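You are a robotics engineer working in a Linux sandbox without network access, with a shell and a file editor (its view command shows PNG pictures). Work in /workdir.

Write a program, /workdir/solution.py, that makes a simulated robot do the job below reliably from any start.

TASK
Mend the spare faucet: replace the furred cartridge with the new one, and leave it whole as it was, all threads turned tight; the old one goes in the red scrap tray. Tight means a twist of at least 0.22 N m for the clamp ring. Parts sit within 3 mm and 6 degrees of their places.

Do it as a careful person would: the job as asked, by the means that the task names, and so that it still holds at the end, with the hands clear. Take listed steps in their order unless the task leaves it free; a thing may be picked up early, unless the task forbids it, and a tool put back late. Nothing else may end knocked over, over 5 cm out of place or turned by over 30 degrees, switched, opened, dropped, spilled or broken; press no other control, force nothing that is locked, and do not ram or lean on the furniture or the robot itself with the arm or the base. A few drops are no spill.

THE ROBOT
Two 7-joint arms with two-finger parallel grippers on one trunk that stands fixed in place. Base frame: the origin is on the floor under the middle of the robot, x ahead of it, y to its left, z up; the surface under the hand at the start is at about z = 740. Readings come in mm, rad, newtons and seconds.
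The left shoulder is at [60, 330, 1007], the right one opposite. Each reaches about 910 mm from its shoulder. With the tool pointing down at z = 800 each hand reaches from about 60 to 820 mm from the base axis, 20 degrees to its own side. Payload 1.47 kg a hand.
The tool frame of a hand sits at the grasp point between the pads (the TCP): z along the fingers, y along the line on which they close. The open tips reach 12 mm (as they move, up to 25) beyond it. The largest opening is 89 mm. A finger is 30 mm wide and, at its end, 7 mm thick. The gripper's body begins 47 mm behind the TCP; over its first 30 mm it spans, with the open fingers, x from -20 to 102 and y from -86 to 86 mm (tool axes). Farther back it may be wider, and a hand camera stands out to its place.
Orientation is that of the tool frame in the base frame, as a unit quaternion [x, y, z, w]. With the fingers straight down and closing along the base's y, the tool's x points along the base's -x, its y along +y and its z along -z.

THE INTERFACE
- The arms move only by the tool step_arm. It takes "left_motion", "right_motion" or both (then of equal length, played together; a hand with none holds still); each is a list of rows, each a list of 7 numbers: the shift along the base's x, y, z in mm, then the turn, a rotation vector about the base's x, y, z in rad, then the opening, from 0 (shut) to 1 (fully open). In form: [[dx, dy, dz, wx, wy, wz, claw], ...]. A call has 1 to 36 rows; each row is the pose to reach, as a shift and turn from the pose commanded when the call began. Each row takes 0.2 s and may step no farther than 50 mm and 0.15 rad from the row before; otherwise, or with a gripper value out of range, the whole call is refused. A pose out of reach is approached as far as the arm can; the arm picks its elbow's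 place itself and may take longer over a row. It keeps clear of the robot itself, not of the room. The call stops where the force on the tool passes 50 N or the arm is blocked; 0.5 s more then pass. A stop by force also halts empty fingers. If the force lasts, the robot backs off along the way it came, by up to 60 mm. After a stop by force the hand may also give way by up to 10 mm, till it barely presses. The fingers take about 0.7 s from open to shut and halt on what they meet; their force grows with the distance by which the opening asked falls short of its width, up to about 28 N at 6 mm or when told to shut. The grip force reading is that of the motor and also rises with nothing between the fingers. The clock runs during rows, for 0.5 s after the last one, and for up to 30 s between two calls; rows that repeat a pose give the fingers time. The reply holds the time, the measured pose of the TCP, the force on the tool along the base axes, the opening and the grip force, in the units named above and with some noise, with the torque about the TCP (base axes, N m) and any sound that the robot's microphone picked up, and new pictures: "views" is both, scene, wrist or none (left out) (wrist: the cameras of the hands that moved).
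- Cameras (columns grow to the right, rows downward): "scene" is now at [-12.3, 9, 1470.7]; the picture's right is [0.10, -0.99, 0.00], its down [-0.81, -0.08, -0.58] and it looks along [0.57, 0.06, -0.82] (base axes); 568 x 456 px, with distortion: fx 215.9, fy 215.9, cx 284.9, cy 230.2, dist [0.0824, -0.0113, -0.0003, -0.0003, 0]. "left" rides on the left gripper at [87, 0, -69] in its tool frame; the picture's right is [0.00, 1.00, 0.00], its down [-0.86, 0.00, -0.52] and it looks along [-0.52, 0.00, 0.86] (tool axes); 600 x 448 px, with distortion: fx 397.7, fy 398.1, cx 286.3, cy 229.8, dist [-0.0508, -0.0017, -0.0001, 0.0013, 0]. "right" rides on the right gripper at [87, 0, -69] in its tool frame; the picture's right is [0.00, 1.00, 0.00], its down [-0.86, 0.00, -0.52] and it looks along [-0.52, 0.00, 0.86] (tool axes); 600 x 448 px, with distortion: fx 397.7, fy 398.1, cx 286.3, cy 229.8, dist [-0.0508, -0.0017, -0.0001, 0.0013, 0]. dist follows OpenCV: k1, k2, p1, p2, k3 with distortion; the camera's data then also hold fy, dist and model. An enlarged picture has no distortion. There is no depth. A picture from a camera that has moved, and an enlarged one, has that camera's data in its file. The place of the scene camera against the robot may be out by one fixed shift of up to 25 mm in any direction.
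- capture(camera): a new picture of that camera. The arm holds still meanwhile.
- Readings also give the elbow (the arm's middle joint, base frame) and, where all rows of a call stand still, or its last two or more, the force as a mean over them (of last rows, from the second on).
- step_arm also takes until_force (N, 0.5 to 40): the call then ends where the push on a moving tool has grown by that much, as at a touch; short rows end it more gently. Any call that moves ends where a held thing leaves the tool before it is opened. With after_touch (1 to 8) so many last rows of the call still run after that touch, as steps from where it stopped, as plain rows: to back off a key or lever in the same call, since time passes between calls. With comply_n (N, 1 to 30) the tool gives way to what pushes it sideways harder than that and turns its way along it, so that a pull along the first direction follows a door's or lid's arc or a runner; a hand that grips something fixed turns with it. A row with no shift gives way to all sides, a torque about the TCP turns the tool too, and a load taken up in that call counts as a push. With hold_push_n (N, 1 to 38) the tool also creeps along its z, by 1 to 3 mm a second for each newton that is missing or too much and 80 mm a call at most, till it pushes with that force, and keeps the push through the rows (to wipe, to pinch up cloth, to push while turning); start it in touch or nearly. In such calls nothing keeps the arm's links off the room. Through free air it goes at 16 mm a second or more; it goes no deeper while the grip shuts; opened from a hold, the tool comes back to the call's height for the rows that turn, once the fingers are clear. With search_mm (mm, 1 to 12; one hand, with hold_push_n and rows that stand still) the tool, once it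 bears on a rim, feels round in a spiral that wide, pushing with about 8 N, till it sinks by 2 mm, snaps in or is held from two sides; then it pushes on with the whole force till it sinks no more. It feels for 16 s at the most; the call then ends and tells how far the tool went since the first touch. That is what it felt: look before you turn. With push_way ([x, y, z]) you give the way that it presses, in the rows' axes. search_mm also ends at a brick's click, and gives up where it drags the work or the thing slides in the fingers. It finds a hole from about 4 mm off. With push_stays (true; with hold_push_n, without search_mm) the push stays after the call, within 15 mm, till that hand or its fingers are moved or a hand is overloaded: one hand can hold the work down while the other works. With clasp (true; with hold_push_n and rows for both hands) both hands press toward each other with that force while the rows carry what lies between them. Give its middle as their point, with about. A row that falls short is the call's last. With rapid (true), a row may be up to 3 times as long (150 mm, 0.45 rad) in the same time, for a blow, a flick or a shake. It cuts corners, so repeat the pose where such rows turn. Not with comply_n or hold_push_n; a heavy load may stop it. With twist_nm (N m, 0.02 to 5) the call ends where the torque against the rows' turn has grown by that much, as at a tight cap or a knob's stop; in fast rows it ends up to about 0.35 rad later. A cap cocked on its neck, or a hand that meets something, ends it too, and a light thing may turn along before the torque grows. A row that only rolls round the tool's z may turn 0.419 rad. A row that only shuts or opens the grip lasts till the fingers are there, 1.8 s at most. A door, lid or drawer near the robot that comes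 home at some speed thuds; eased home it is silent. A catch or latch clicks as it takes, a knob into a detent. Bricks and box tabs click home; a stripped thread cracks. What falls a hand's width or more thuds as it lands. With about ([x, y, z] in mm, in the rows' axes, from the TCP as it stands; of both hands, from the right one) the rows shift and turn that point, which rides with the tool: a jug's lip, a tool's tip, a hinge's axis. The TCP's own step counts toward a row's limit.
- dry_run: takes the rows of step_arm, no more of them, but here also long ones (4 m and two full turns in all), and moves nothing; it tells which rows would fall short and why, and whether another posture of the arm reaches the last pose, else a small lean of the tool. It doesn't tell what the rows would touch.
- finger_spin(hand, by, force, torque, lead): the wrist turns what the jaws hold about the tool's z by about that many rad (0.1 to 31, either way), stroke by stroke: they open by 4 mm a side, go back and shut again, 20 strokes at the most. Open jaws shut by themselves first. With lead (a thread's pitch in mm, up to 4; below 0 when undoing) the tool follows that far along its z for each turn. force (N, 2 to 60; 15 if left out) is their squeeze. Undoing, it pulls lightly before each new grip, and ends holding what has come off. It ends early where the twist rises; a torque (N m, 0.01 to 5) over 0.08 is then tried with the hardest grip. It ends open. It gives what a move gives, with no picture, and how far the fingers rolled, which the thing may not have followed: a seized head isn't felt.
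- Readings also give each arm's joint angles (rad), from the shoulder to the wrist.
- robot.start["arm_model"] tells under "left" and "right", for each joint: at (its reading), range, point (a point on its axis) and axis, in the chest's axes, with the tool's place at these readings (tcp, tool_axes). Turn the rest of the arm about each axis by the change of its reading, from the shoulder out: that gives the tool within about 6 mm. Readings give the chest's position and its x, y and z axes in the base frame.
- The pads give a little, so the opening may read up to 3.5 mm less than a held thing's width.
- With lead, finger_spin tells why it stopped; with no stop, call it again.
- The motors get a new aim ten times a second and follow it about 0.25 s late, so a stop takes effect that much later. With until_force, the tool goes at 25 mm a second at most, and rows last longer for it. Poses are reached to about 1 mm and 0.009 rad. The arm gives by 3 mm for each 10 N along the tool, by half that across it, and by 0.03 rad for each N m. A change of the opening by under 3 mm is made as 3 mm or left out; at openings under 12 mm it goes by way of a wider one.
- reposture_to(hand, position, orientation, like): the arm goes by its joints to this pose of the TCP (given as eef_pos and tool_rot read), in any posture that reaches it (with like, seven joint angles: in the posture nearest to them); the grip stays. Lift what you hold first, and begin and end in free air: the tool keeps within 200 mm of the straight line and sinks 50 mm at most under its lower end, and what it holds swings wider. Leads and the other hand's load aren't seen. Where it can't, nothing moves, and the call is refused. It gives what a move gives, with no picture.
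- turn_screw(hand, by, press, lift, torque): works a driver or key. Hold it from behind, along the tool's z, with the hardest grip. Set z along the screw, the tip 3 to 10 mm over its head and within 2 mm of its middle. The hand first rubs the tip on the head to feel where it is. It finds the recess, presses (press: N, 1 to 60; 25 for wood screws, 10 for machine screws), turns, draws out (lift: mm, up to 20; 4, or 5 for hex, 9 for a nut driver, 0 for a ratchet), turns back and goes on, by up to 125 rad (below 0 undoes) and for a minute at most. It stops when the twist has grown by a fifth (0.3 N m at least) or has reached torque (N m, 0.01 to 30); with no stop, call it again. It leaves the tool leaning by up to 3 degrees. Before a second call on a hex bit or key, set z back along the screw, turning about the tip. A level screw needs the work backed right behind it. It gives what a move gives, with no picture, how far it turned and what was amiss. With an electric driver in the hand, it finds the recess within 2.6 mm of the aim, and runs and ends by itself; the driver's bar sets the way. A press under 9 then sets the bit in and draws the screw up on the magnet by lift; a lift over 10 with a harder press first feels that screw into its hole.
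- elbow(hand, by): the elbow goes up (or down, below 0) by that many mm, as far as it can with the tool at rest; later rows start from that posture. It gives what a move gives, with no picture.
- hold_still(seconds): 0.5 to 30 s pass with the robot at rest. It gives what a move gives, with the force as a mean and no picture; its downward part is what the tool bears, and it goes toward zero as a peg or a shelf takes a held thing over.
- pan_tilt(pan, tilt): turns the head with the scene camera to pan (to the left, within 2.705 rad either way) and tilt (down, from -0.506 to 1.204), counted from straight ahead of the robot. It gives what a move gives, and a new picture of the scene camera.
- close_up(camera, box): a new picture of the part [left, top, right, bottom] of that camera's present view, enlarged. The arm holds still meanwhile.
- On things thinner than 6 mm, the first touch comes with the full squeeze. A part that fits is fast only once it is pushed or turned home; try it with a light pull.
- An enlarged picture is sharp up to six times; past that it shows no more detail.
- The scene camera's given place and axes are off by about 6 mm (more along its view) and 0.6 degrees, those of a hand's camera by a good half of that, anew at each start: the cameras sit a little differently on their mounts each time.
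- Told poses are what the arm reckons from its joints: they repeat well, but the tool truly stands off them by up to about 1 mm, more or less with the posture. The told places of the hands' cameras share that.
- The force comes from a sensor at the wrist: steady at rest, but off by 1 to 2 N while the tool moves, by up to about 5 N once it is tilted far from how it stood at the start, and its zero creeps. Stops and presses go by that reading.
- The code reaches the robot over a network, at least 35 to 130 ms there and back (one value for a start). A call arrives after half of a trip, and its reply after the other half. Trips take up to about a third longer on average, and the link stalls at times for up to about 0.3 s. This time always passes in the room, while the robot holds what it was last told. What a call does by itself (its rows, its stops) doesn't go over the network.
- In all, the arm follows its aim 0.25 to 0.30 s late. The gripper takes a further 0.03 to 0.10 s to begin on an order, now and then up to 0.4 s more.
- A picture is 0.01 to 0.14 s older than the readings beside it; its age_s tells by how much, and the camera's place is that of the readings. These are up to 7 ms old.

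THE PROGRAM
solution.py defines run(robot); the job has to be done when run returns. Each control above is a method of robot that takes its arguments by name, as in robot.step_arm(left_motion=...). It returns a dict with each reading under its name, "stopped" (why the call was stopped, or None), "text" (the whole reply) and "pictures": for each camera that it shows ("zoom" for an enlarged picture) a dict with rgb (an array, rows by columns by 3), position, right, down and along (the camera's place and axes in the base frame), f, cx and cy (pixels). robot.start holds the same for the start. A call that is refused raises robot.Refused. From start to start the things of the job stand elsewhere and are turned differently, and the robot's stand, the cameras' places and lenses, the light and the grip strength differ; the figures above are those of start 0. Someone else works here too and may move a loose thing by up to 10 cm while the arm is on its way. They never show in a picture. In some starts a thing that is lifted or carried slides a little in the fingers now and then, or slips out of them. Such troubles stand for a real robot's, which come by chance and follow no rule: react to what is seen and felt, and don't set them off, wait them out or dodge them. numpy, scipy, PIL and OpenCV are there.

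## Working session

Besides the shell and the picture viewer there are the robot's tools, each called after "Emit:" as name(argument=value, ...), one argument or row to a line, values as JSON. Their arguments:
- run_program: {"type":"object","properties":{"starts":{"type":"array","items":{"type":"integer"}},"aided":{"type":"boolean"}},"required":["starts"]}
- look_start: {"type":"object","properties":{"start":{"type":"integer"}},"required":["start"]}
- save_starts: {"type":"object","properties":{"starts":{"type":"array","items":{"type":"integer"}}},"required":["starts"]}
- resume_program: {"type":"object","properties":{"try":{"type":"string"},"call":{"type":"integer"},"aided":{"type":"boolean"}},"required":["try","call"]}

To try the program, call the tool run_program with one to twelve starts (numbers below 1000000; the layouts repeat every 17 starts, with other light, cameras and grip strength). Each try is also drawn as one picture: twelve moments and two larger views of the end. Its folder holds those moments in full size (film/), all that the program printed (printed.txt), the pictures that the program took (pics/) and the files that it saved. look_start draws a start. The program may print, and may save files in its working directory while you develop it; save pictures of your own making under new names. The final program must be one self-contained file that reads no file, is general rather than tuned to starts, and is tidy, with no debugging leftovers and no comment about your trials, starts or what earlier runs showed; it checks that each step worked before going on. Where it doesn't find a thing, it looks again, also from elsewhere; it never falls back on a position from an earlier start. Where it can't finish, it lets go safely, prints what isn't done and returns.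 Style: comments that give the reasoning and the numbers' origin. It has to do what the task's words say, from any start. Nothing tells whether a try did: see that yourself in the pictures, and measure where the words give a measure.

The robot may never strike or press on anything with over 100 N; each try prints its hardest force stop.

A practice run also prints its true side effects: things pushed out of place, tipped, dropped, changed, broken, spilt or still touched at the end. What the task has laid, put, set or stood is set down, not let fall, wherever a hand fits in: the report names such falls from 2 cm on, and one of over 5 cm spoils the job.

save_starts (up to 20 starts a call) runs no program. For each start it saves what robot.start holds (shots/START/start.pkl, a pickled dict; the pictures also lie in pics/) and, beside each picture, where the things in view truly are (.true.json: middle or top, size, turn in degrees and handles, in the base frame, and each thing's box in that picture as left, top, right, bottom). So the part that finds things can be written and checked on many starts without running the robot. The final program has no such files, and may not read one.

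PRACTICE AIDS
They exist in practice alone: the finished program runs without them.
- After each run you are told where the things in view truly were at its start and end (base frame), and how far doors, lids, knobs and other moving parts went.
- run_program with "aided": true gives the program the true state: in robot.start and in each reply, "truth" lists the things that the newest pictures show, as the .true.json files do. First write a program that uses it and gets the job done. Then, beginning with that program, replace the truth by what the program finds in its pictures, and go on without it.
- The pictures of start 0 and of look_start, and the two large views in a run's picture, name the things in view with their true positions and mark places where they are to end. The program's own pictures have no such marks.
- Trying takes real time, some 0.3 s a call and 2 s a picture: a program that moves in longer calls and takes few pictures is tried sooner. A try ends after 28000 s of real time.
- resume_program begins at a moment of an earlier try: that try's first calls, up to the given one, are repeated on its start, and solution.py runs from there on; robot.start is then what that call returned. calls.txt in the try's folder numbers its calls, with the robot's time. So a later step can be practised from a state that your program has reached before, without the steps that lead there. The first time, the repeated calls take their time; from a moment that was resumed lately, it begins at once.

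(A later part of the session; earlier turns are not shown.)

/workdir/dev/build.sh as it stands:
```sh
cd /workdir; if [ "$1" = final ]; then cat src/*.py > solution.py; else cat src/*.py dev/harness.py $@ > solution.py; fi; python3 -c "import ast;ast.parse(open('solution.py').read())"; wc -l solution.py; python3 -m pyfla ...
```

Emit:
run_program(
  starts=[97401,97402,97403,97404,97405,97406,97407,97408,97409,97410,97411,97412],
  aided=true,
)

```text
start 97401: the program ran to its end; ended at 1285 s after 587 calls; force stops 0; side effects: none; picture: runs/072_start97401/film.png
truly, at the start (base frame, mm): spare faucet middle [535.0, 3.0, 790.0], turned -77.0 degrees; new cartridge middle [512.0, -253.0, 783.0], turned -64.0 degrees; dome cover middle [527.0, 37.0, 844.0], turned -77.0 degrees; faucet lever middle [535.0, 5.0, 878.0], turned -77.0 degrees; scrap tray top [535.0, 356.0, 744.0], turned -93.0 degrees; red scrap tray middle [535.0, 356.0, 755.0], turned -93.0 degrees; white parts tray middle [538.0, -284.0, 747.0], turned -64.0 degrees
truly, at the end (base frame, mm): spare faucet middle [535.0, 3.0, 790.0], turned -77.0 degrees; dome cover middle [527.0, 37.0, 844.0], turned -89.0 degrees; faucet lever middle [534.0, 5.0, 878.0], turned -78.0 degrees; furred cartridge middle [535.0, 354.0, 783.0], turned -110.0 degrees; scrap tray top [536.0, 357.0, 744.0], turned -93.0 degrees; red scrap tray middle [536.0, 357.0, 755.0], turned -93.0 degrees; white parts tray middle [538.0, -284.0, 747.0], turned -64.0 degrees
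Setback: the lever slipped out of the fingers
Setback: INJECTED drop of the lever at [652.7   2.  827. ]
Setback: INJECTED drop of the furred cartridge at [527.7  36.7 908.5]
Setback: INJECTED drop of the dome cover at [466.4 159.6 931.3]
Setback: INJECTED drop of the lever at [ 720.7 -287.4  979.2]
Setback: the fingers shut to 0 mm instead of 17
Setback: the lever slipped out of the fingers

start 97402: the program ran to its end; ended at 1009 s after 513 calls; force stops 0; side effects: none; picture: runs/072_start97402/film.png
truly, at the start (base frame, mm): spare faucet middle [662.0, -97.0, 790.0], turned -89.0 degrees; new cartridge middle [689.0, -342.0, 783.0], turned -93.0 degrees; dome cover middle [662.0, -62.0, 844.0], turned -89.0 degrees; faucet lever middle [662.0, -95.0, 878.0], turned -89.0 degrees; scrap tray top [630.0, 257.0, 744.0], turned -84.0 degrees
truly, at the end (base frame, mm): spare faucet middle [662.0, -97.0, 790.0], turned -89.0 degrees; new cartridge middle [662.0, -61.0, 845.0], turned -93.0 degrees; dome cover middle [662.0, -62.0, 844.0], turned -74.0 degrees; faucet lever middle [662.0, -95.0, 878.0], turned -90.0 degrees; furred cartridge middle [632.0, 259.0, 783.0], turned -103.0 degrees; scrap tray top [630.0, 257.0, 744.0], turned -84.0 degrees
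Setback: INJECTED drop of the lever at [ 584.2 -192.5  930.6]
Setback: the lever slipped out of the fingers
Setback: INJECTED drop of the dome cover at [ 622.5 -254.   927.8]
Setback: the dome cover doesn't come out from under the spout
Setback: INJECTED drop of the dome cover at [ 623.6 -203.8  862.6]
Setback: INJECTED drop of the furred cartridge at [661.1 -60.6 913.8]

start 97403: the program ran to its end; ended at 672 s after 382 calls; force stops 0; side effects: none; picture: runs/072_start97403/film.png
truly, at the start (base frame, mm): spare faucet middle [527.0, -178.0, 790.0], turned -104.0 degrees; new cartridge middle [418.0, -369.0, 783.0], turned -98.0 degrees; dome cover middle [536.0, -144.0, 844.0], turned -104.0 degrees; faucet lever middle [527.0, -176.0, 878.0], turned -104.0 degrees; scrap tray top [532.0, 210.0, 744.0], turned -107.0 degrees; white parts tray middle [423.0, -410.0, 747.0], turned -98.0 degrees; red scrap tray middle [532.0, 210.0, 755.0], turned -107.0 degrees
truly, at the end (base frame, mm): spare faucet middle [527.0, -178.0, 790.0], turned -104.0 degrees; dome cover middle [536.0, -144.0, 844.0], turned -94.0 degrees; faucet lever middle [527.0, -176.0, 878.0], turned -104.0 degrees; furred cartridge middle [533.0, 212.0, 783.0], turned -104.0 degrees; scrap tray top [532.0, 210.0, 744.0], turned -107.0 degrees; white parts tray middle [423.0, -410.0, 747.0], turned -98.0 degrees
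Setback: INJECTED drop of the dome cover at [ 539.8 -100.6  929. ]
Setback: INJECTED drop of the clamp ring at [ 536.1 -143.6  930.2]

start 97404: the program ran to its end; ended at 648 s after 316 calls; force stops 0; side effects: cartridge new on the floor; picture: runs/072_start97404/film.png
truly, at the start (base frame, mm): spare faucet middle [631.0, -7.0, 790.0], turned -89.0 degrees; new cartridge middle [595.0, -218.0, 783.0], turned -103.0 degrees; dome cover middle [631.0, 28.0, 844.0], turned -89.0 degrees; faucet lever middle [631.0, -5.0, 878.0], turned -89.0 degrees; scrap tray top [619.0, 360.0, 744.0], turned -81.0 degrees
truly, at the end (base frame, mm): spare faucet middle [631.0, -7.0, 790.0], turned -89.0 degrees; new cartridge middle [388.0, 252.0, 18.0], turned -169.0 degrees; clamp ring middle [520.0, 150.0, 748.0], turned -144.0 degrees; dome cover middle [720.0, -410.0, 755.0], turned -89.0 degrees; faucet lever middle [609.0, -429.0, 754.0], turned -91.0 degrees; furred cartridge middle [620.0, 359.0, 783.0], turned -128.0 degrees; scrap tray top [619.0, 360.0, 744.0], turned -81.0 degrees; white parts tray middle [595.0, -259.0, 747.0], turned -103.0 degrees
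Setback: INJECTED drop of the furred cartridge at [631.4  27.7 924. ]
Setback: INJECTED drop of the furred cartridge at [548.1  88.9 853.9]
Setback: INJECTED drop of the new cartridge at [630.3  29.1 923.5]
Setback: the new cartridge is nowhere to be seen
EXC ^^^^^^^^^^^^^^^^^^
KeyError: 'dev stop'

start 97405: the program ran to its end; ended at 1251 s after 587 calls; force stops 0; side effects: spare ring was dropped, not set down; cartridge old was dropped, not set down; spare lever was dropped, not set down; picture: runs/072_start97405/film.png
truly, at the start (base frame, mm): spare faucet middle [616.0, -164.0, 790.0], turned -91.0 degrees; new cartridge middle [609.0, -381.0, 783.0], turned -127.0 degrees; dome cover middle [617.0, -129.0, 844.0], turned -91.0 degrees; faucet lever middle [616.0, -162.0, 878.0], turned -91.0 degrees; scrap tray top [571.0, 192.0, 744.0], turned -89.0 degrees
truly, at the end (base frame, mm): spare faucet middle [616.0, -164.0, 790.0], turned -91.0 degrees; new cartridge middle [617.0, -129.0, 845.0], turned -123.0 degrees; dome cover middle [617.0, -129.0, 844.0], turned -92.0 degrees; faucet lever middle [615.0, -162.0, 878.0], turned -93.0 degrees; furred cartridge middle [571.0, 192.0, 761.0], turned -179.0 degrees; scrap tray top [571.0, 192.0, 744.0], turned -89.0 degrees; white parts tray middle [591.0, -420.0, 747.0], turned -123.0 degrees
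Setback: INJECTED drop of the lever at [565.4 -63.  931.9]
Setback: INJECTED drop of the lever at [ 509.1 -420.6  818.1]
Setback: the fingers shut to 0 mm instead of 18
Setback: the fingers shut to 0 mm instead of 17
Setback: INJECTED drop of the furred cartridge at [487.8 -69.2 923.3]
Setback: INJECTED drop of the clamp ring at [ 616.6 -128.   930.3]

start 97406: the program ran to its end; ended at 887 s after 481 calls; force stops 0; side effects: none; picture: runs/072_start97406/film.png
truly, at the start (base frame, mm): spare faucet middle [677.0, -117.0, 790.0], turned -89.0 degrees; new cartridge middle [567.0, -293.0, 783.0], turned -87.0 degrees; dome cover middle [677.0, -82.0, 844.0], turned -89.0 degrees; faucet lever middle [677.0, -115.0, 878.0], turned -89.0 degrees; scrap tray top [682.0, 264.0, 744.0], turned -90.0 degrees; white parts tray middle [579.0, -333.0, 747.0], turned -87.0 degrees
truly, at the end (base frame, mm): spare faucet middle [672.0, -114.0, 790.0], turned -86.0 degrees; new cartridge middle [670.0, -79.0, 845.0], turned -87.0 degrees; dome cover middle [670.0, -79.0, 844.0], turned 3.0 degrees; faucet lever middle [672.0, -112.0, 878.0], turned -86.0 degrees; furred cartridge middle [681.0, 263.0, 783.0], turned -82.0 degrees; scrap tray top [682.0, 264.0, 744.0], turned -90.0 degrees; white parts tray middle [577.0, -333.0, 747.0], turned -87.0 degrees
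Setback: the right hand was stopped: stopped in row 3 (right hand): the arm was blocked; the commanded pose is now the measured one
Setback: the dome cover slipped out of the fingers
Setback: INJECTED drop of the dome cover at [ 639.4 -490.1  929.2]
Setback: INJECTED drop of the clamp ring at [ 706.5 -353.8  929.6]
Setback: INJECTED drop of the furred cartridge at [ 519.1 -138.6  853.8]

start 97407: the program ran to its end; ended at 752 s after 368 calls; force stops 0; side effects: none; picture: runs/072_start97407/film.png
truly, at the start (base frame, mm): spare faucet middle [605.0, -43.0, 790.0], turned -89.0 degrees; new cartridge middle [617.0, -303.0, 783.0], turned -81.0 degrees; dome cover middle [605.0, -8.0, 844.0], turned -89.0 degrees; faucet lever middle [605.0, -41.0, 878.0], turned -89.0 degrees; scrap tray top [572.0, 290.0, 744.0], turned -88.0 degrees; red scrap tray middle [572.0, 290.0, 755.0], turned -88.0 degrees
truly, at the end (base frame, mm): spare faucet middle [605.0, -43.0, 790.0], turned -89.0 degrees; new cartridge middle [605.0, -8.0, 845.0], turned -80.0 degrees; clamp ring middle [603.0, -76.0, 815.0], turned 136.0 degrees; dome cover middle [648.0, -458.0, 755.0], turned -104.0 degrees; faucet lever middle [480.0, 120.0, 754.0], turned -89.0 degrees; furred cartridge middle [568.0, 293.0, 762.0], turned 0.0 degrees; scrap tray top [572.0, 290.0, 744.0], turned -88.0 degrees; red scrap tray middle [572.0, 290.0, 755.0], turned -88.0 degrees; faucet leaflet middle [878.0, 38.0, 873.0], turned -96.0 degrees
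Setback: INJECTED drop of the dome cover at [573.7 -61.7 928.5]
Setback: INJECTED drop of the furred cartridge at [ 471.3 -118.8  923. ]
Setback: INJECTED drop of the furred cartridge at [440.7 -37.9 820.8]
Setback: INJECTED drop of the clamp ring at [604.3  -8.1 929.1]
Setback: the clamp ring is nowhere to be seen
EXC ^^^^^^^^^^^^^^^^^^
KeyError: 'dev stop'

start 97408: the program ran to its end; ended at 1034 s after 511 calls; force stops 0; side effects: none; picture: runs/072_start97408/film.png
truly, at the start (base frame, mm): spare faucet middle [506.0, -87.0, 790.0], turned -89.0 degrees; new cartridge middle [514.0, -325.0, 783.0], turned -72.0 degrees; dome cover middle [505.0, -52.0, 844.0], turned -89.0 degrees; faucet lever middle [506.0, -85.0, 878.0], turned -89.0 degrees; scrap tray top [453.0, 263.0, 744.0], turned -82.0 degrees; white parts tray middle [536.0, -360.0, 747.0], turned -72.0 degrees; red scrap tray middle [453.0, 263.0, 755.0], turned -82.0 degrees
truly, at the end (base frame, mm): spare faucet middle [506.0, -87.0, 790.0], turned -89.0 degrees; new cartridge middle [506.0, -52.0, 845.0], turned -75.0 degrees; dome cover middle [505.0, -52.0, 844.0], turned 45.0 degrees; faucet lever middle [506.0, -85.0, 878.0], turned -89.0 degrees; furred cartridge middle [453.0, 263.0, 783.0], turned -89.0 degrees; scrap tray top [453.0, 263.0, 744.0], turned -82.0 degrees; white parts tray middle [538.0, -354.0, 747.0], turned -72.0 degrees; red scrap tray middle [453.0, 263.0, 755.0], turned -82.0 degrees
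Setback: INJECTED drop of the dome cover at [ 554.4 -265.9  928.5]
Setback: INJECTED drop of the dome cover at [401.   82.  939.9]
Setback: INJECTED drop of the clamp ring at [510.6 120.7 800.2]
Setback: INJECTED drop of the clamp ring at [498.  121.3 834.2]
Setback: the lever slipped out of the fingers

start 97409: the program ran to its end; ended at 1028 s after 512 calls; force stops 0; side effects: none; picture: runs/072_start97409/film.png
truly, at the start (base frame, mm): spare faucet middle [453.0, -99.0, 790.0], turned -104.0 degrees; new cartridge middle [395.0, -355.0, 783.0], turned -84.0 degrees; dome cover middle [461.0, -65.0, 844.0], turned -104.0 degrees; faucet lever middle [453.0, -97.0, 878.0], turned -104.0 degrees; scrap tray top [489.0, 257.0, 744.0], turned -106.0 degrees; red scrap tray middle [489.0, 257.0, 755.0], turned -106.0 degrees
truly, at the end (base frame, mm): spare faucet middle [453.0, -99.0, 790.0], turned -104.0 degrees; dome cover middle [461.0, -65.0, 844.0], turned -106.0 degrees; faucet lever middle [452.0, -97.0, 878.0], turned -105.0 degrees; furred cartridge middle [488.0, 260.0, 783.0], turned -85.0 degrees; scrap tray top [489.0, 257.0, 744.0], turned -106.0 degrees; white parts tray middle [409.0, -394.0, 747.0], turned -84.0 degrees; red scrap tray middle [489.0, 257.0, 755.0], turned -106.0 degrees
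Setback: INJECTED drop of the lever at [ 478.  -104.   931.2]
Setback: the fingers shut to 0 mm instead of 18
Setback: INJECTED drop of the lever at [ 560.8 -287.   899. ]
Setback: INJECTED drop of the furred cartridge at [461.1 -65.5 923.3]
Setback: the new cartridge has shifted in the fingers

start 97410: the program ran to its end; ended at 993 s after 508 calls; force stops 0; side effects: spare ring was dropped, not set down; cartridge new was dropped, not set down; picture: runs/072_start97410/film.png
truly, at the start (base frame, mm): spare faucet middle [504.0, -70.0, 790.0], turned -104.0 degrees; new cartridge middle [416.0, -246.0, 783.0], turned -85.0 degrees; dome cover middle [513.0, -36.0, 844.0], turned -104.0 degrees; faucet lever middle [504.0, -68.0, 878.0], turned -104.0 degrees; scrap tray top [521.0, 313.0, 744.0], turned -81.0 degrees; white parts tray middle [429.0, -285.0, 747.0], turned -85.0 degrees; red scrap tray middle [521.0, 313.0, 755.0], turned -81.0 degrees
truly, at the end (base frame, mm): spare faucet middle [504.0, -70.0, 790.0], turned -104.0 degrees; dome cover middle [513.0, -36.0, 844.0], turned -105.0 degrees; faucet lever middle [505.0, -68.0, 878.0], turned -104.0 degrees; furred cartridge middle [522.0, 309.0, 783.0], turned -105.0 degrees; scrap tray top [521.0, 313.0, 744.0], turned -81.0 degrees; white parts tray middle [428.0, -285.0, 747.0], turned -85.0 degrees; red scrap tray middle [521.0, 313.0, 755.0], turned -81.0 degrees
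Setback: INJECTED drop of the new cartridge at [511.7 -71.1 921.8]
Setback: INJECTED drop of the new cartridge at [ 678.7 -139.4  803. ]
Setback: INJECTED drop of the clamp ring at [ 563.2 -283.2  934.7]
Setback: INJECTED drop of the clamp ring at [ 536.  -172.4  938.5]

start 97411: the program ran to its end; ended at 845 s after 461 calls; force stops 0; side effects: none; picture: runs/072_start97411/film.png
truly, at the start (base frame, mm): spare faucet middle [538.0, -4.0, 790.0], turned -65.0 degrees; new cartridge middle [538.0, -235.0, 783.0], turned -128.0 degrees; dome cover middle [523.0, 27.0, 844.0], turned -65.0 degrees; faucet lever middle [537.0, -3.0, 878.0], turned -65.0 degrees; scrap tray top [524.0, 364.0, 744.0], turned -83.0 degrees; red scrap tray middle [524.0, 364.0, 755.0], turned -83.0 degrees; white parts tray middle [521.0, -273.0, 747.0], turned -128.0 degrees
truly, at the end (base frame, mm): spare faucet middle [538.0, -4.0, 790.0], turned -65.0 degrees; dome cover middle [523.0, 27.0, 844.0], turned -65.0 degrees; faucet lever middle [537.0, -3.0, 878.0], turned -65.0 degrees; furred cartridge middle [526.0, 367.0, 783.0], turned -73.0 degrees; scrap tray top [524.0, 364.0, 744.0], turned -83.0 degrees; red scrap tray middle [524.0, 364.0, 755.0], turned -83.0 degrees; white parts tray middle [521.0, -273.0, 747.0], turned -128.0 degrees
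Setback: INJECTED drop of the clamp ring at [521.5  27.6 929.7]
Setback: INJECTED drop of the clamp ring at [ 595.9 -102.6  928.1]
Setback: the clamp ring slipped out of the fingers

start 97412: the program ran to its end; ended at 919 s after 491 calls; force stops 0; side effects: none; picture: runs/072_start97412/film.png
truly, at the start (base frame, mm): spare faucet middle [630.0, -94.0, 790.0], turned -91.0 degrees; new cartridge middle [593.0, -342.0, 783.0], turned -105.0 degrees; dome cover middle [631.0, -59.0, 844.0], turned -91.0 degrees; faucet lever middle [630.0, -92.0, 878.0], turned -91.0 degrees; scrap tray top [681.0, 249.0, 744.0], turned -90.0 degrees
truly, at the end (base frame, mm): spare faucet middle [629.0, -90.0, 790.0], turned -90.0 degrees; new cartridge middle [629.0, -55.0, 845.0], turned 127.0 degrees; dome cover middle [629.0, -55.0, 844.0], turned -106.0 degrees; faucet lever middle [629.0, -88.0, 878.0], turned -89.0 degrees; furred cartridge middle [682.0, 250.0, 762.0], turned -180.0 degrees; scrap tray top [681.0, 249.0, 744.0], turned -90.0 degrees; white parts tray middle [592.0, -383.0, 747.0], turned -105.0 degrees
Setback: the dome cover slipped out of the fingers
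Setback: INJECTED drop of the furred cartridge at [661.1 210.2 853.5]
Setback: INJECTED drop of the new cartridge at [ 602.6 -279.1  923.2]
Setback: INJECTED drop of the new cartridge at [ 615.9 -246.1  808.5]
```

```bash
cd /workdir && bash dev/build.sh final 2>&1 | tail -3; md5sum solution.py /tmp/solution_final_g.py; wc -l solution.py src/*.py; ls runs | tail -15
```

```text
1640 solution.py
a5de585f935030f16f434f1deea01465  solution.py
a5de585f935030f16f434f1deea01465  /tmp/solution_final_g.py
  1640 solution.py
   122 src/a_head.py
   166 src/b_shape.py
   232 src/d_view.py
   319 src/e_hand.py
    89 src/f_bench.py
   441 src/g_work.py
   271 src/h_job.py
  3280 total
071_start97410
071_start97411
071_start97412
072_start97401
072_start97402
072_start97403
072_start97404
072_start97405
072_start97406
072_start97407
072_start97408
072_start97409
072_start97410
072_start97411
072_start97412
```

```bash
cd /workdir && cat src/a_head.py src/b_shape.py
```

```text
"""Replaces the cartridge of the spare faucet.

The right hand takes off lever, dome cover, clamp ring and furred cartridge and stands them on the
table, the left hand carries the furred cartridge to the red tray, and the right hand builds the
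faucet up again round the new one.

Everything is found by laying line models of the things over the edges in the hand cameras'
pictures: before each grasp, again in the fingers, and once more in its seat. A part that was
moved or has slipped is searched for. If it lies too close to something for the fingers, it is drawn
into the open; if it no longer stands upright, it is passed from the right hand to the left in such
a way that the left can stand it up.

Lengths are in mm, angles in rad, forces in N.
"""
from contextlib import suppress
from dataclasses import dataclass, field
from functools import cached_property, lru_cache, partial
from itertools import product

import cv2
import numpy as np
from scipy.optimize import least_squares
from scipy.spatial import cKDTree
from scipy.spatial.transform import Rotation

X, Y, Z = AXES = np.eye(3)
DEG = np.pi / 180


class Setback(Exception):
    """A step failed in a way that another attempt can mend."""


# ---------------------------------------------------------------------------------------- geometry

def turn(vector):
    """Rotation matrix of a rotation vector."""
    return Rotation.from_rotvec(vector).as_matrix()


def swing(a, b):
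    """Rotation vector of the least turn that takes the unit vector a to b."""
    axis = np.cross(a, b)
    return axis * np.arctan2(np.linalg.norm(axis), np.dot(a, b)) / (np.linalg.norm(axis) + 1e-12)


def wrap(angle):
    return (angle + np.pi) % (2 * np.pi) - np.pi


def level(angle):
    """Level unit vectors at these angles from x."""
    return np.stack([np.cos(angle), np.sin(angle), 0 * angle], axis=-1)


def bearing(vector):
    return np.arctan2(vector[1], vector[0])


def apart(a, b):
    """Distance seen from above."""
    return np.linalg.norm(np.asarray(a)[..., :2] - np.asarray(b)[..., :2], axis=-1)


def spread(low, high, step):
    """Evenly spaced values from low to high, at most a step apart."""
    return np.linspace(low, high, int(np.ceil((high - low) / step)) + 1)


def grid(xs, ys, zs):
    return np.stack(np.meshgrid(xs, ys, zs, indexing="ij"), axis=-1).reshape(-1, 3).astype(float)


def disc(radius, step, heights=(0,)):
    """Shifts within a level disc, at each of some heights."""
    shifts = grid(spread(-radius, radius, step), spread(-radius, radius, step), heights)
    return shifts[apart(shifts, (0, 0)) <= radius + step / 2]


class Pose:
    """A frame: its origin p and its axes, the columns of R."""

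    def __init__(self, p=(0, 0, 0), R=AXES):
        self.p, self.R = np.array(p, float), np.array(R, float)

    def __call__(self, points):
        return np.asarray(points) @ self.R.T + self.p

    def __matmul__(self, other):
        return Pose(self(other.p), self.R @ other.R)

    @property
    def inverse(self):
        return Pose(-self.p @ self.R, self.R.T)

    @property
    def yaw(self):
        return bearing(self.R[:, 0])

    @property
    def tilt(self):
        return np.arccos(np.clip(self.R[2, 2], -1, 1))

    def at_height(self, z):
        return Pose((*self.p[:2], z), self.R)

    def moved(self, shift=(0, 0, 0), spin=(0, 0, 0), about=(0, 0, 0)):
        """Shifted along the outer frame's axes and turned about them, round a point of its own."""
        R = turn(spin) @ self.R
        return Pose(self(about) - R @ about + shift, R)


def facing(heading):
    """Tool axes with the fingers down and the camera looking along the heading."""
    return turn(heading * Z) @ np.diag([-1.0, 1.0, -1.0])


def attitude(R):
    """Splits tool axes into a heading and the rotation vector that then tips the fingers from straight down."""
    tip = swing(-Z, R[:, 2])
    return bearing(-turn(-tip) @ R[:, 0]), tip


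# ------------------------------------------------------------------------------------------ shapes

def box_surface(low, high, step=2.0):
    points = grid(*(spread(a, b, step) for a, b in zip(low, high)))
    return points[np.any((points == low) | (points == high), axis=1)]


def rectangle(x0, x1, y, z, corner=0):
    """The sides of a level rectangle, without its rounded corners; the one at x0 comes last."""
    return [((x0 + corner, -y, z), (x1 - corner, -y, z)), ((x0 + corner, y, z), (x1 - corner, y, z)),
            ((x1, corner - y, z), (x1, y - corner, z)), ((x0, corner - y, z), (x0, y - corner, z))]


CARD_LEAN = 27 * DEG  # by which the leaflet leans back


def on_card(y0, y1, low, high):
    """The sides of a rectangle on the leaflet; the level ones come first."""
    foot, head = (turn(CARD_LEAN * Y) @ Z * up + np.outer((y0, y1), Y) for up in (low, high))
    return [foot, head, *zip(foot, head)]


@dataclass(eq=False)
class Shape:
    """Solids of revolution about z and boxes, with the lines that show on them."""

    sections: list = field(default_factory=list)   # closed outlines of (radius, height), anticlockwise
    circles: list = field(default_factory=list)    # (radius, height) of creases
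    shoulders: list = field(default_factory=list)  # (radius, height, rounding): centre line of a rounded top edge
    boxes: list = field(default_factory=list)      # opposite corners
    lines: list = field(default_factory=list)      # ends of straight edges
    dots: list = field(default_factory=list)       # (centre, radius) of level marks
    sheets: list = field(default_factory=list)     # two straight edges with a flat sheet between them

    def topped(self, other, height):
        """This shape with another one standing on its axis at that height."""
        up = height * Z
        return Shape(self.sections + [np.add(s, (0, height)) for s in other.sections],
                     self.circles + [(r, h + height) for r, h in other.circles],
                     self.shoulders + [(r, h + height, k) for r, h, k in other.shoulders],
                     self.boxes + [box + up for box in other.boxes],
                     self.lines + [line + up for line in other.lines],
                     self.dots + [(centre + up, r) for centre, r in other.dots])

    @property
    def round(self):
        return not self.lines

    def rims(self):
        """Each straight piece of the sections, as (radius, height) of both its ends."""
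        return [ends for s in self.sections for ends in zip(np.array(s, float), np.roll(s, -1, axis=0))]

    @cached_property
    def cloud(self):
        """Points of the surface, 2 mm apart."""
        points = [box_surface(*box) for box in self.boxes]
        points += [np.linspace(np.linspace(*a, 240), np.linspace(*b, 240), 160).reshape(-1, 3) for a, b in self.sheets]
        for a, b in self.rims():
            for r, h in np.linspace(a, b, int(np.linalg.norm(b - a) / 2) + 1, endpoint=False):
                points.append(r * level(spread(0, 2 * np.pi, 2 / max(r, 1))) + h * Z)
        return np.vstack(points)

    @cached_property
    def middle(self):
        return (self.cloud.min(axis=0) + self.cloud.max(axis=0)) / 2

    @cached_property
    def radius(self):
        return np.linalg.norm(self.cloud - self.middle, axis=1).max()

    @cached_property
    def raster(self):
        """The cross-section at 4 cells per mm, shrunk by 0.5 mm so that no line hides itself."""
        raster = np.zeros((640, 160), np.uint8)
        for section in self.sections:
            cv2.fillPoly(raster, [np.round(4 * np.add(section, (0, 2))).astype(np.int32)], 1)
        return cv2.erode(raster, np.ones((5, 5), np.uint8)) > 0

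    def contains(self, points):
        rows = (4 * (points[..., 2] + 2) + 0.5).astype(int).clip(0, 639)
        columns = (4 * np.hypot(points[..., 0], points[..., 1]) + 0.5).astype(int).clip(0, 159)
        inside = self.raster[rows, columns]
        for low, high in self.boxes:
            inside |= np.all((points > np.add(low, 0.5)) & (points < np.add(high, -0.5)), axis=-1)
        return inside

    def outline(self, eye, spacing):
        """Points and directions of the creases and contours that an eye at this place sees."""
        points, ways = [], []
        for centre, r in [(h * Z, r) for r, h in self.circles] + self.dots:
            angles = spread(0, 2 * np.pi, min(spacing / r, 0.8))[1:]
            points.append(r * level(angles) + centre)
            ways.append(level(angles + np.pi / 2))
        for r, h, rounding in self.shoulders:
            # A rounded edge shows a contour where its normal is square to the line of sight.
            out = level(spread(0, 2 * np.pi, spacing / (r + rounding))[1:])
            across, up = out @ eye - r, eye[2] - h
            rise = np.arctan2(up, across) - np.sign(up) * np.arccos(np.minimum(rounding / np.hypot(across, up), 1))
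            rim = out * (r + rounding * np.cos(rise))[:, None] + np.outer(h + rounding * np.sin(rise), Z)
            real = (rise > 0) & (rise < np.pi / 2)
            points.append(rim[real])
            ways.append((np.roll(rim, -1, axis=0) - np.roll(rim, 1, axis=0))[real])
        lines = list(self.lines)
        for (r, h0), (r1, h1) in self.rims():
            if r == r1 and h1 - h0 > 4 and np.hypot(*eye[:2]) > r:  # an outer wall is grazed on both sides
                for out in r * level(bearing(eye) + np.arccos(r / np.hypot(*eye[:2])) * np.array([-1, 1])):
                    lines.append((out + h0 * Z, out + h1 * Z))
        for a, b in lines:
            way = np.subtract(b, a)
            count = max(1, round(np.linalg.norm(way) / spacing))
            points.append(a + np.outer((np.arange(count) + 0.5) / count, way))
            ways.append(np.tile(way, (count, 1)))
        points, ways = np.vstack(points), np.vstack(ways)
        sight = (eye - points) / np.linalg.norm(eye - points, axis=1, keepdims=True)
        steps = np.r_[1:30:0.8, 30:130:2.0]
        seen = ~self.contains(points[:, None] + steps[:, None] * sight[:, None]).any(axis=1)
        return points[seen], ways[seen] / np.linalg.norm(ways[seen], axis=1, keepdims=True)


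# The things' dimensions, measured in calibrated pictures. Each has its origin in the middle of its
# foot; the faucet's spout and the lever's arm point along x.
BODY = Shape([[(0, 12), (30, 12), (30, 17), (27, 20), (27, 88), (20, 88), (20, 100), (19, 100), (19, 66), (0, 66)]],
             circles=[(30, 17), (27, 20), (27, 88), (20, 100), (19, 100)],
             boxes=[((-55, -70, 0), (125, 70, 11.8)), ((20, -10, 41), (124, 10, 76))],  # plate and spout
             lines=rectangle(-55, 125, 70, 12))
CARTRIDGE = Shape([[(0, 0), (16.5, 0), (17.5, 1), (17.5, 35), (12.5, 35), (12.5, 54.5), (11.5, 56), (6, 56), (6, 76),
                    (4.5, 78), (0, 78)]],
                  circles=[(17.5, 1), (17.5, 35), (12.5, 35), (12.5, 54.5), (11.5, 56), (6, 56), (6, 76), (4.5, 78)])
RING = Shape([[(20, 0), (23.5, 0), (23.5, 16), (13.1, 16), (13.1, 11), (20, 11)]],
             circles=[(23.5, 16), (13.1, 16), (13.1, 11), (23.5, 0), (20, 0)])
DOME = Shape([[(25, 0), (27, 0), (27, 20), (26.2, 24.2), (23.8, 27.8), (20.2, 30.2), (16, 31), (13.5, 31), (13.5, 27.5),
               (24.5, 21)]],
             circles=[(13.5, 31), (13.5, 27.5), (25, 0), (27, 0), (24.5, 21)], shoulders=[(16, 20, 11)])
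LEVER = Shape([[(7.7, 0), (18, 0), (19, 1), (19, 26), (17, 28), (0, 28), (0, 20), (6.5, 20), (6.5, 2)]],
              circles=[(17, 28), (19, 25.8), (19, 1), (18, 0), (7.7, 0)],
              boxes=[((15, -8.6, 18.4), (85, 8.6, 25.6))],
              lines=rectangle(18, 84.5, 8.5, 24.8)[:3] + rectangle(18, 84.5, 8.5, 19.2)[:3]
              + rectangle(18, 83, 6.8, 26)[:2]  # the arm's edges are rounded, so its flat top shows too
              + [((x, y, 19), (x, y, 25)) for x in (17.5, 84.5) for y in (-8.5, 8.5)],
              dots=[((0, 6, 28.2), 3), ((0, -6, 28.2), 3)])
ARM = Shape(LEVER.sections, boxes=LEVER.boxes, lines=LEVER.lines)  # the lever without its hub's circles
TRAY = Shape(boxes=[((-67, -77, 0), (67, 77, 4)), ((-70, -80, 0), (-67, 80, 30)), ((67, -80, 0), (70, 80, 30)),
                    ((-70, -80, 0), (70, -77, 30)), ((-70, 77, 0), (70, 80, 30))],
             lines=rectangle(-70, 70, 80, 30, corner=14))
# The leaflet is an A3 card. Its edges may be faint against the table, but its black panel shows under any light.
CARD, PANEL = on_card(-210, 210, 0, 297), on_card(-193, -61, 10, 113)
LEAFLET = Shape(lines=CARD + PANEL, sheets=[CARD[:2]])


def tip_reach(opening):
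    """How far the finger tips stand beyond the TCP; measured by touch, as they shut along arcs."""
    return np.interp(opening, (0, 12, 26, 38, 46, 54, 70, 89), (24.3, 25.3, 25, 24.5, 23.4, 22.3, 18.7, 12.2))


@lru_cache(maxsize=None)
def finger_cloud(opening):
    """Both fingers in the tool frame: 30 mm wide, 7 mm thick at the tip and thicker toward the knuckle."""
    x, out, back = box_surface((-15, 0, 0), (15, 8, 50)).T
    finger = np.c_[x, opening / 2 + out * (1 + back / 30), tip_reach(opening) - back]
    return np.vstack([finger, finger * (1, -1, 1)])


# The rest of the hand, from the robot's description: the two linkages, the body, then camera and wrist.
PALM = np.vstack([box_surface((-16, 30, -77), (16, 86, -30), 6), box_surface((-16, -86, -77), (16, -30, -30), 6),
                  box_surface((-20, -60, -77), (102, 60, -47), 6), box_surface((-45, -50, -200), (110, 50, -77), 8)])
```

```bash
cd /workdir && cat src/d_view.py src/f_bench.py
```

```text
# ------------------------------------------------------------------------------------------ vision

SUNK = 8  # mm by which a line may seem to lie behind a known thing and still show, as where a part rests on it


class View:
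    """A picture with its camera and its edges."""

    def __init__(self, picture, correction=Pose()):
        self.rgb = np.ascontiguousarray(picture["rgb"])
        self.size = np.array(self.rgb.shape[1::-1])
        self.told = Pose(picture["position"], np.column_stack([picture[k] for k in ("right", "down", "along")]))
        self.camera = self.told @ correction
        self.f = np.array([picture["f"], picture.get("fy", picture["f"])])
        self.centre = np.array([picture["cx"], picture["cy"]])
        self.dist = np.array(picture.get("dist", np.zeros(5)), float)
        self.depth = np.full(self.size[::-1] // 4 + 1, 1e4, np.float32)  # of known things, per 4 x 4 pixels
        smooth = cv2.GaussianBlur(self.rgb.astype(np.float32), (0, 0), 1.0)
        gx, gy = (cv2.Sobel(smooth, cv2.CV_32F, *order, scale=1 / 8) for order in ((1, 0), (0, 1)))
        # Edge power, and edge direction as a doubled angle, since chrome may be lighter or darker than its ground.
        self.edges = np.dstack([(gx * gx + gy * gy).mean(2), (gx * gx - gy * gy).mean(2), (2 * gx * gy).mean(2)])
        # Most of a picture is smooth, so its median power is that of the grain.
        self.grain = 4 * max(float(np.median(self.edges[..., 0])), 0.1)
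        self.fields = {}

    def project(self, points):
        return self.pixels(self.camera.inverse(points))

    def pixels(self, local):
        """Where points that are given in the camera's frame show."""
        xy = local[..., :2] / np.maximum(local[..., 2:], 1)
        if self.dist.any():
            k1, k2, p1, p2, k3 = self.dist.astype(xy.dtype)
            x, y = np.moveaxis(xy.clip(-1.6, 1.6), -1, 0)
            r2 = x * x + y * y
            radial = 1 + r2 * (k1 + r2 * (k2 + r2 * k3))
            xy = np.stack([x * radial + 2 * p1 * x * y + p2 * (r2 + 2 * x * x),
                           y * radial + p1 * (r2 + 2 * y * y) + 2 * p2 * x * y], axis=-1)
        return xy * self.f.astype(xy.dtype) + self.centre.astype(xy.dtype)

    def sample(self, image, points):
        """The values of an image of this view at a 2-D array of points."""
        return cv2.remap(image, self.project(points).astype(np.float32), None, cv2.INTER_LINEAR)

    def scale(self, point):
        """Pixels per mm at this place."""
        return self.f[0] / max(self.camera.inverse(point)[2], 1)

    def cells(self, points):
        """Which points lie in the picture, with their depth cells and their depths."""
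        pixels = self.project(points)
        inside = np.all((pixels > 2) & (pixels < self.size - 3), axis=1)
        return inside, tuple((pixels[inside] / 4).astype(int).T[::-1]), self.camera.inverse(points[inside])[:, 2]

    def hide(self, cloud):
        """Notes a known thing, so that no lines are expected behind it."""
        inside, cells, depths = self.cells(cloud)
        if inside.any():
            depth = np.full_like(self.depth, 1e4)
            np.minimum.at(depth, cells, depths)
            gap = 2 * int(0.3 * self.f[0] / depths.min() + 0.7) + 1  # closes the 2 mm between the points
            self.depth = np.minimum(self.depth, cv2.erode(depth, np.ones((gap, gap), np.uint8)))

    def shows(self, points):
        """The indices of those points that lie in the picture and not behind a known thing."""
        inside, cells, depths = self.cells(points)
        return np.flatnonzero(inside)[depths < self.depth[cells] + SUNK]

    def trace(self, shape, pose, spacing):
        """The shape's lines that face the camera: points in its own frame, their pixels, and the normals there."""
        points, ways = shape.outline(pose.inverse(self.camera.p), spacing)
        pixels = self.project(pose(points))
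        along = self.project(pose(points + 0.1 * ways)) - pixels
        return points, pixels, along[:, ::-1] * (1, -1) / (np.linalg.norm(along, axis=1, keepdims=True) + 1e-9)

    def field(self, blur):
        """Edge directions, all clear edges counting the same, spread over so many pixels; then the depth."""
        blur = max(round(2 * blur), 1) / 2
        if blur not in self.fields:
            power = self.edges[..., :1]
            # Less the power round about, sharp lines are left; soft shadows and reflections drop out.
            sharp = np.maximum(1 - 0.7 * cv2.GaussianBlur(power, (0, 0), 3)[..., None] / (power + 1e-6), 0)
            ways = cv2.GaussianBlur(self.edges[..., 1:] * sharp / (power + self.grain), (0, 0), blur)
            self.fields[blur] = np.dstack([ways, self.depth.repeat(4, 0).repeat(4, 1)[:len(ways), :ways.shape[1]]])
        return self.fields[blur]

    def match(self, pixels, normals, reach):
        """For each point of a line, the offset in pixels to the best edge within reach, and that edge's clarity."""
        steps = np.arange(-np.ceil(reach) - 1, np.ceil(reach) + 1.1, 0.5)
        spots = (pixels[:, None] + steps[:, None] * normals[:, None]).astype(np.float32)
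        power, cos2, sin2 = np.moveaxis(cv2.remap(self.edges, spots, None, cv2.INTER_CUBIC), -1, 0)
        nx, ny = normals.T[..., None]
        across = cos2 * (nx * nx - ny * ny) + sin2 * 2 * nx * ny
        before, here, after, power = across[:, :-2], across[:, 1:-1], across[:, 2:], np.abs(power[:, 1:-1])
        clarity = np.where((here > before) & (here >= after) & (here > 0.6 * power), here / (power + self.grain), 0)
        offset = steps[1:-1] + 0.25 * (before - after) / np.minimum(before - 2 * here + after, -1e-9)
        best = np.argmax(clarity * np.maximum(here, 0) ** 0.15 * np.exp(-(steps[1:-1] / reach) ** 2), axis=1)
        rows = np.arange(len(pixels))
        return offset[rows, best].clip(steps[0], steps[-1]), clarity[rows, best]

    def share_of(self, hue, shape, pose):
        """How much of the shape's picture has this hue, or for None any strong colour."""
        points = pose(shape.cloud[::7])
        shown = points[self.shows(points)]
        return coloured(self.sample(self.rgb, shown[None]), hue).mean() if len(shown) else 0.0


def coloured(rgb, hue):
    """Where a picture is strongly coloured, within 6 of this hue (of 180), or in any hue for None."""
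    h, s, v = np.moveaxis(cv2.cvtColor(rgb, cv2.COLOR_RGB2HSV).astype(int), -1, 0)
    strong = (s > 110) & (v > 25)  # table, plate and chrome stay below this under any light
    return strong if hue is None else strong & (np.abs((h - hue + 90) % 180 - 90) <= 6)


def says(pixels, normals, cell):
    """Each point's direction, as a doubled angle, and its say in the judging of a pose.

    Lines that fall together in a cell of so many pixels count once, and all directions have an
    equal say; else any long straight edge would pass for a slim shape.
    """
    nx, ny = normals.T
    ways = np.c_[nx * nx - ny * ny, 2 * nx * ny]
    single = np.unique(pixels // cell, axis=0, return_index=True)[1]
    say = np.zeros(len(ways))
    say[single] = 1 / (np.maximum(ways[single] @ ways[single].T, 0) ** 4).sum(axis=1).clip(2)
    return ways, say


def scan(view, shape, pose, shifts, pitch):
    """How well the shape's lines lie on edges for each of these shifts, which are a pitch apart."""
    points, pixels, normals = view.trace(shape, pose, max(1.5, 0.7 * pitch))
    blur = min(0.55 * pitch * view.scale(pose(shape.middle)), 20)
    ways, say = says(pixels, normals, 2 * blur)
    local = np.float32(view.camera.inverse(pose(points[say > 0]))) + np.float32(shifts @ view.camera.R)[:, None]
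    found = cv2.remap(view.field(blur), view.pixels(local), None, cv2.INTER_NEAREST if blur > 2 else cv2.INTER_LINEAR)
    weights = np.float32(ways * say[:, None])[say > 0]
    agreement = found[..., 0] * weights[:, 0] + found[..., 1] * weights[:, 1]
    return (agreement * (local[..., 2] < found[..., 2] + SUNK)).sum(axis=1) / np.linalg.norm(say)


@dataclass
class Sighting:
    pose: Pose
    quality: float = 0.0  # the share of the expected lines that lie on an edge
    count: int = 0        # points on those lines

    @property
    def weight(self):
        """Evidence beyond what clutter gives by chance, which is about a fifth of the lines."""
        return (self.quality - 0.2) * np.sqrt(self.count)


def weightiest(sightings):
    return max(sightings, key=lambda sighting: sighting.weight)


def fit(view, shape, pose, shifts, spins):
    """Pulls the shape's lines onto the edges, moving it only along and about the given axes."""
    shifts, spins = np.reshape(shifts, (-1, 3)), np.reshape(spins, (-1, 3)) / 30  # a unit moves a rim by about 1 mm
    units = np.eye(len(shifts) + len(spins))

    def changed(step):
        return pose.moved(step[:len(shifts)] @ shifts, step[len(shifts):] @ spins, shape.middle)

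    for reach in (2.0, 2.0, 1.4, 1.0, 0.7, 0.5):
        lines = view.trace(shape, pose, 1.5)
        shown = view.shows(pose(lines[0]))
        if len(shown) < 30:
            return Sighting(pose)
        points, pixels, normals = (values[shown] for values in lines)
        scale = view.scale(pose(shape.middle))
        offsets, clarity = view.match(pixels, normals, max(reach * scale, 1.5))
        nudged = np.array([view.project(changed(0.1 * unit)(points)) for unit in units])
        slopes = ((nudged - pixels) * normals).sum(axis=2).T / (0.1 * scale)
        misses, step = offsets / scale, np.zeros(len(units))
        for _ in range(6):  # least squares that gives up on points which don't agree with the rest
            trust = clarity / (1 + ((misses - slopes @ step) / (0.4 * reach)) ** 2) ** 2
            step = np.linalg.solve(slopes.T * trust @ slopes + 0.2 * units, slopes.T * trust @ misses)
        pose = changed(step)
    on_edge = np.exp(-((misses - slopes @ step) / max(0.35, 0.8 / scale)) ** 4)
    say = says(pixels, normals, scale)[1]
    return Sighting(pose, float(np.average(clarity * on_edge, weights=say)), np.count_nonzero(say))


def peaks(view, shape, poses, shifts, pitch, count):
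    """The best few of these poses and shifts, no two of them in the same place."""
    scores = np.array([scan(view, shape, pose, shifts, pitch) for pose in poses])
    found = []
    while len(found) < count and scores.max(initial=0) > 0:
        which, where = np.unravel_index(scores.argmax(), scores.shape)
        found.append(poses[which].moved(shifts[where]))
        scores[:, np.linalg.norm(shifts - shifts[where], axis=1) < 2.5 * pitch] = 0
    return found


def settle(view, shape, poses, side, depth, spins):
    """Turns the best of some rough poses into a sighting.

    They may be out by so much across and along the view; with no depth given, they keep their height.
    """
    sight = poses[0](shape.middle) - view.camera.p
    frame = turn(swing(-Z, sight / np.linalg.norm(sight))) if depth else AXES
    for pitch, side, depth in ((2.0, side, depth), (0.8, 2.4, min(depth, 6))):
        across = spread(-side, side, pitch)
        shifts = grid(across, across, spread(-depth, depth, 3 * pitch)) @ frame.T
        if not shape.round:
            poses = [pose.moved(spin=a * pitch / shape.radius * Z, about=shape.middle)
                     for pose in poses for a in (-2, 0, 2)]
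        poses = peaks(view, shape, poses, shifts, pitch, 1) or poses[:1]
    return fit(view, shape, poses[0], AXES if depth else (X, Y), spins)


def camera_correction(views, poses, height):
    """How the camera truly sits against its told place, from one thing seen from several sides.

    The thing stands still at a known height, so the right correction is the one under which all
    sightings agree. Returns the correction and the misfit that is left, in mm.
    """
    seen = [view.camera.inverse @ pose for view, pose in zip(views, poses)]

    def misfit(guess):
        placed = [view.told @ Pose(guess[:3], turn(guess[3:])) @ pose for view, pose in zip(views, seen)]
        spots = np.array([pose.p for pose in placed])
        yaws = np.array([wrap(pose.yaw - placed[0].yaw) for pose in placed])
        # Scaled by what to expect: 0.4 mm and 0.3 degrees of a sighting, 3 mm and 0.3 degrees of the mount.
        return np.r_[(spots - (*spots.mean(axis=0)[:2], height)).ravel() / 0.4, (yaws - yaws.mean()) / (0.3 * DEG),
                     guess[:3] / 3, guess[3:] / (0.3 * DEG)]

    best = least_squares(misfit, np.zeros(6), x_scale=[1] * 3 + [0.005] * 3)
    return Pose(best.x[:3], turn(best.x[3:])), 0.4 * np.sqrt(np.mean(best.fun[:3 * len(views)] ** 2))


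# ------------------------------------------------------------------------------------------- table

CELL = 2  # mm
CELLS = grid(np.arange(150, 1050, CELL), np.arange(-800, 800, CELL), [0]).reshape(450, 800, 3)  # all within reach


def cells_of(points):
    index = ((points[..., :2] - CELLS[0, 0, :2]) / CELL + 0.5).astype(int).clip(0, np.subtract(CELLS.shape[:2], 1))
    return index[..., 0], index[..., 1]


def room(mask):
    """For each cell of a mask, the distance to the nearest one outside it."""
    return CELL * cv2.distanceTransform(mask.astype(np.uint8), cv2.DIST_L2, 5).clip(0, 1e4)


def patches(mask):
    """The connected parts of a mask, the largest first."""
    count, labels, stats, _ = cv2.connectedComponentsWithStats(mask.astype(np.uint8))
    return [labels == k for k in sorted(range(1, count), key=lambda k: -stats[k, cv2.CC_STAT_AREA])[:8]]


class Bench:
    """The table from above, as the scene camera shows it."""

    def __init__(self, link):
        self.link = link
        self.level = 740.0        # roughly, until it has been touched
        self.shift = np.zeros(3)  # by which things appear displaced in the scene camera
        self.first = None         # the picture that later ones are compared with
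        self.free = self.table = np.zeros(CELLS.shape[:2], bool)

    def look(self, anchor=None):
        """Takes a new picture. On an anchor, a thing that a hand has just seen, the camera's error is measured."""
        self.view = View(self.link("pan_tilt", pan=0.0, tilt=0.95)["pictures"]["scene"])
        if anchor:
            across = spread(-48, 48, 3)  # 25 mm of fixed shift, and the mount's play seen from 0.9 m
            for seen in peaks(self.view, anchor.shape, [anchor.pose], grid(across, across, [0]), 3, 1):
                self.shift, self.first = seen.p - anchor.pose.p, None
        self.rgb = self.view.sample(self.view.rgb, CELLS + self.level * Z + self.shift)
        self.first = self.rgb if self.first is None else self.first
        self.chart()

    def chart(self):
        """The free top is made of large areas without edges, and the table is their hull."""
        shade = np.log(cv2.GaussianBlur(self.rgb.astype(np.float32), (0, 0), 2) + 15)
        slope = np.hypot(*np.gradient(shade, CELL, axis=(0, 1))).max(axis=2)
        # The limit is a step of 9 % under that blur. Areas are larger than a tray and don't connect through chinks.
        areas = [area for area in patches(room(slope < 0.009) > 14) if area.sum() * CELL ** 2 > 200 ** 2]
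        if not areas:
            raise Setback("no table is in sight")
        ahead = apart(CELLS, (600, 0)) < 400
        tone = np.median(shade[max(areas, key=lambda area: area[ahead].sum())])
        self.free = room(~np.any([area for area in areas if abs(np.median(shade[area]) - tone) < 0.4], axis=0)) < 20
        hull = cv2.convexHull(cv2.findNonZero(self.free.astype(np.uint8)))
        self.table = cv2.fillConvexPoly(np.zeros(self.free.shape, np.uint8), hull, 1) > 0

    def places(self, mask, step):
        """Points of the table top within a mask, about a step apart."""
        every = slice(None, None, round(step / CELL))
        return CELLS[every, every][(mask & self.table)[every, every]] + self.level * Z

    def stands_out(self, shape, pose):
        """How well a thing explains a gap in the free top, which should show round it and never behind it."""
        eye = self.view.camera.p - self.shift
        rays = pose(shape.cloud) - eye
        shown = np.ones_like(self.free)
        shown[cells_of(eye + rays * (self.level - eye[2]) / rays[:, 2:])] = False
        gaps, free = room(shown)[self.table], self.free[self.table]
        return free[(gaps > 20) & (gaps < 50)].mean() - 2 * free[gaps <= CELL].mean()  # 20 is left for its shadow

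    def poses_of(self, shape, yaws):
        """Where a large thing may stand, the likeliest place first."""
        middle = np.array([650, 0, self.level])
        shifts = self.places(room(self.free) < 20, 8) + self.shift - middle
        near = grid(spread(-8, 8, 2), spread(-8, 8, 2), [0])
        rough = peaks(self.view, shape, [Pose(middle, turn(yaw * Z)) for yaw in yaws], shifts, 8, 12)
        return sorted((pose.moved(-self.shift) for pose in rough), reverse=True, key=lambda pose:
                      scan(self.view, shape, pose, self.shift + near, 2.5).max() * self.stands_out(shape, pose))

    def hints(self, thing):
        """Where the picture suggests a thing: the faucet by its lines, others by their colour or by a change."""
        if isinstance(thing, Faucet):
            return [pose.p for pose in self.poses_of(thing.shape, spread(-np.pi, np.pi, 4 * DEG))]
        change = cv2.GaussianBlur(cv2.absdiff(self.rgb, self.first).max(axis=2), (0, 0), 3)
        mask = change > 0.15 * np.median(self.rgb[self.free]) if thing.hue is None else coloured(self.rgb, thing.hue)
        return [CELLS[patch].mean(axis=0) + self.level * Z for patch in patches(room(mask & self.table) > 4)]
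```

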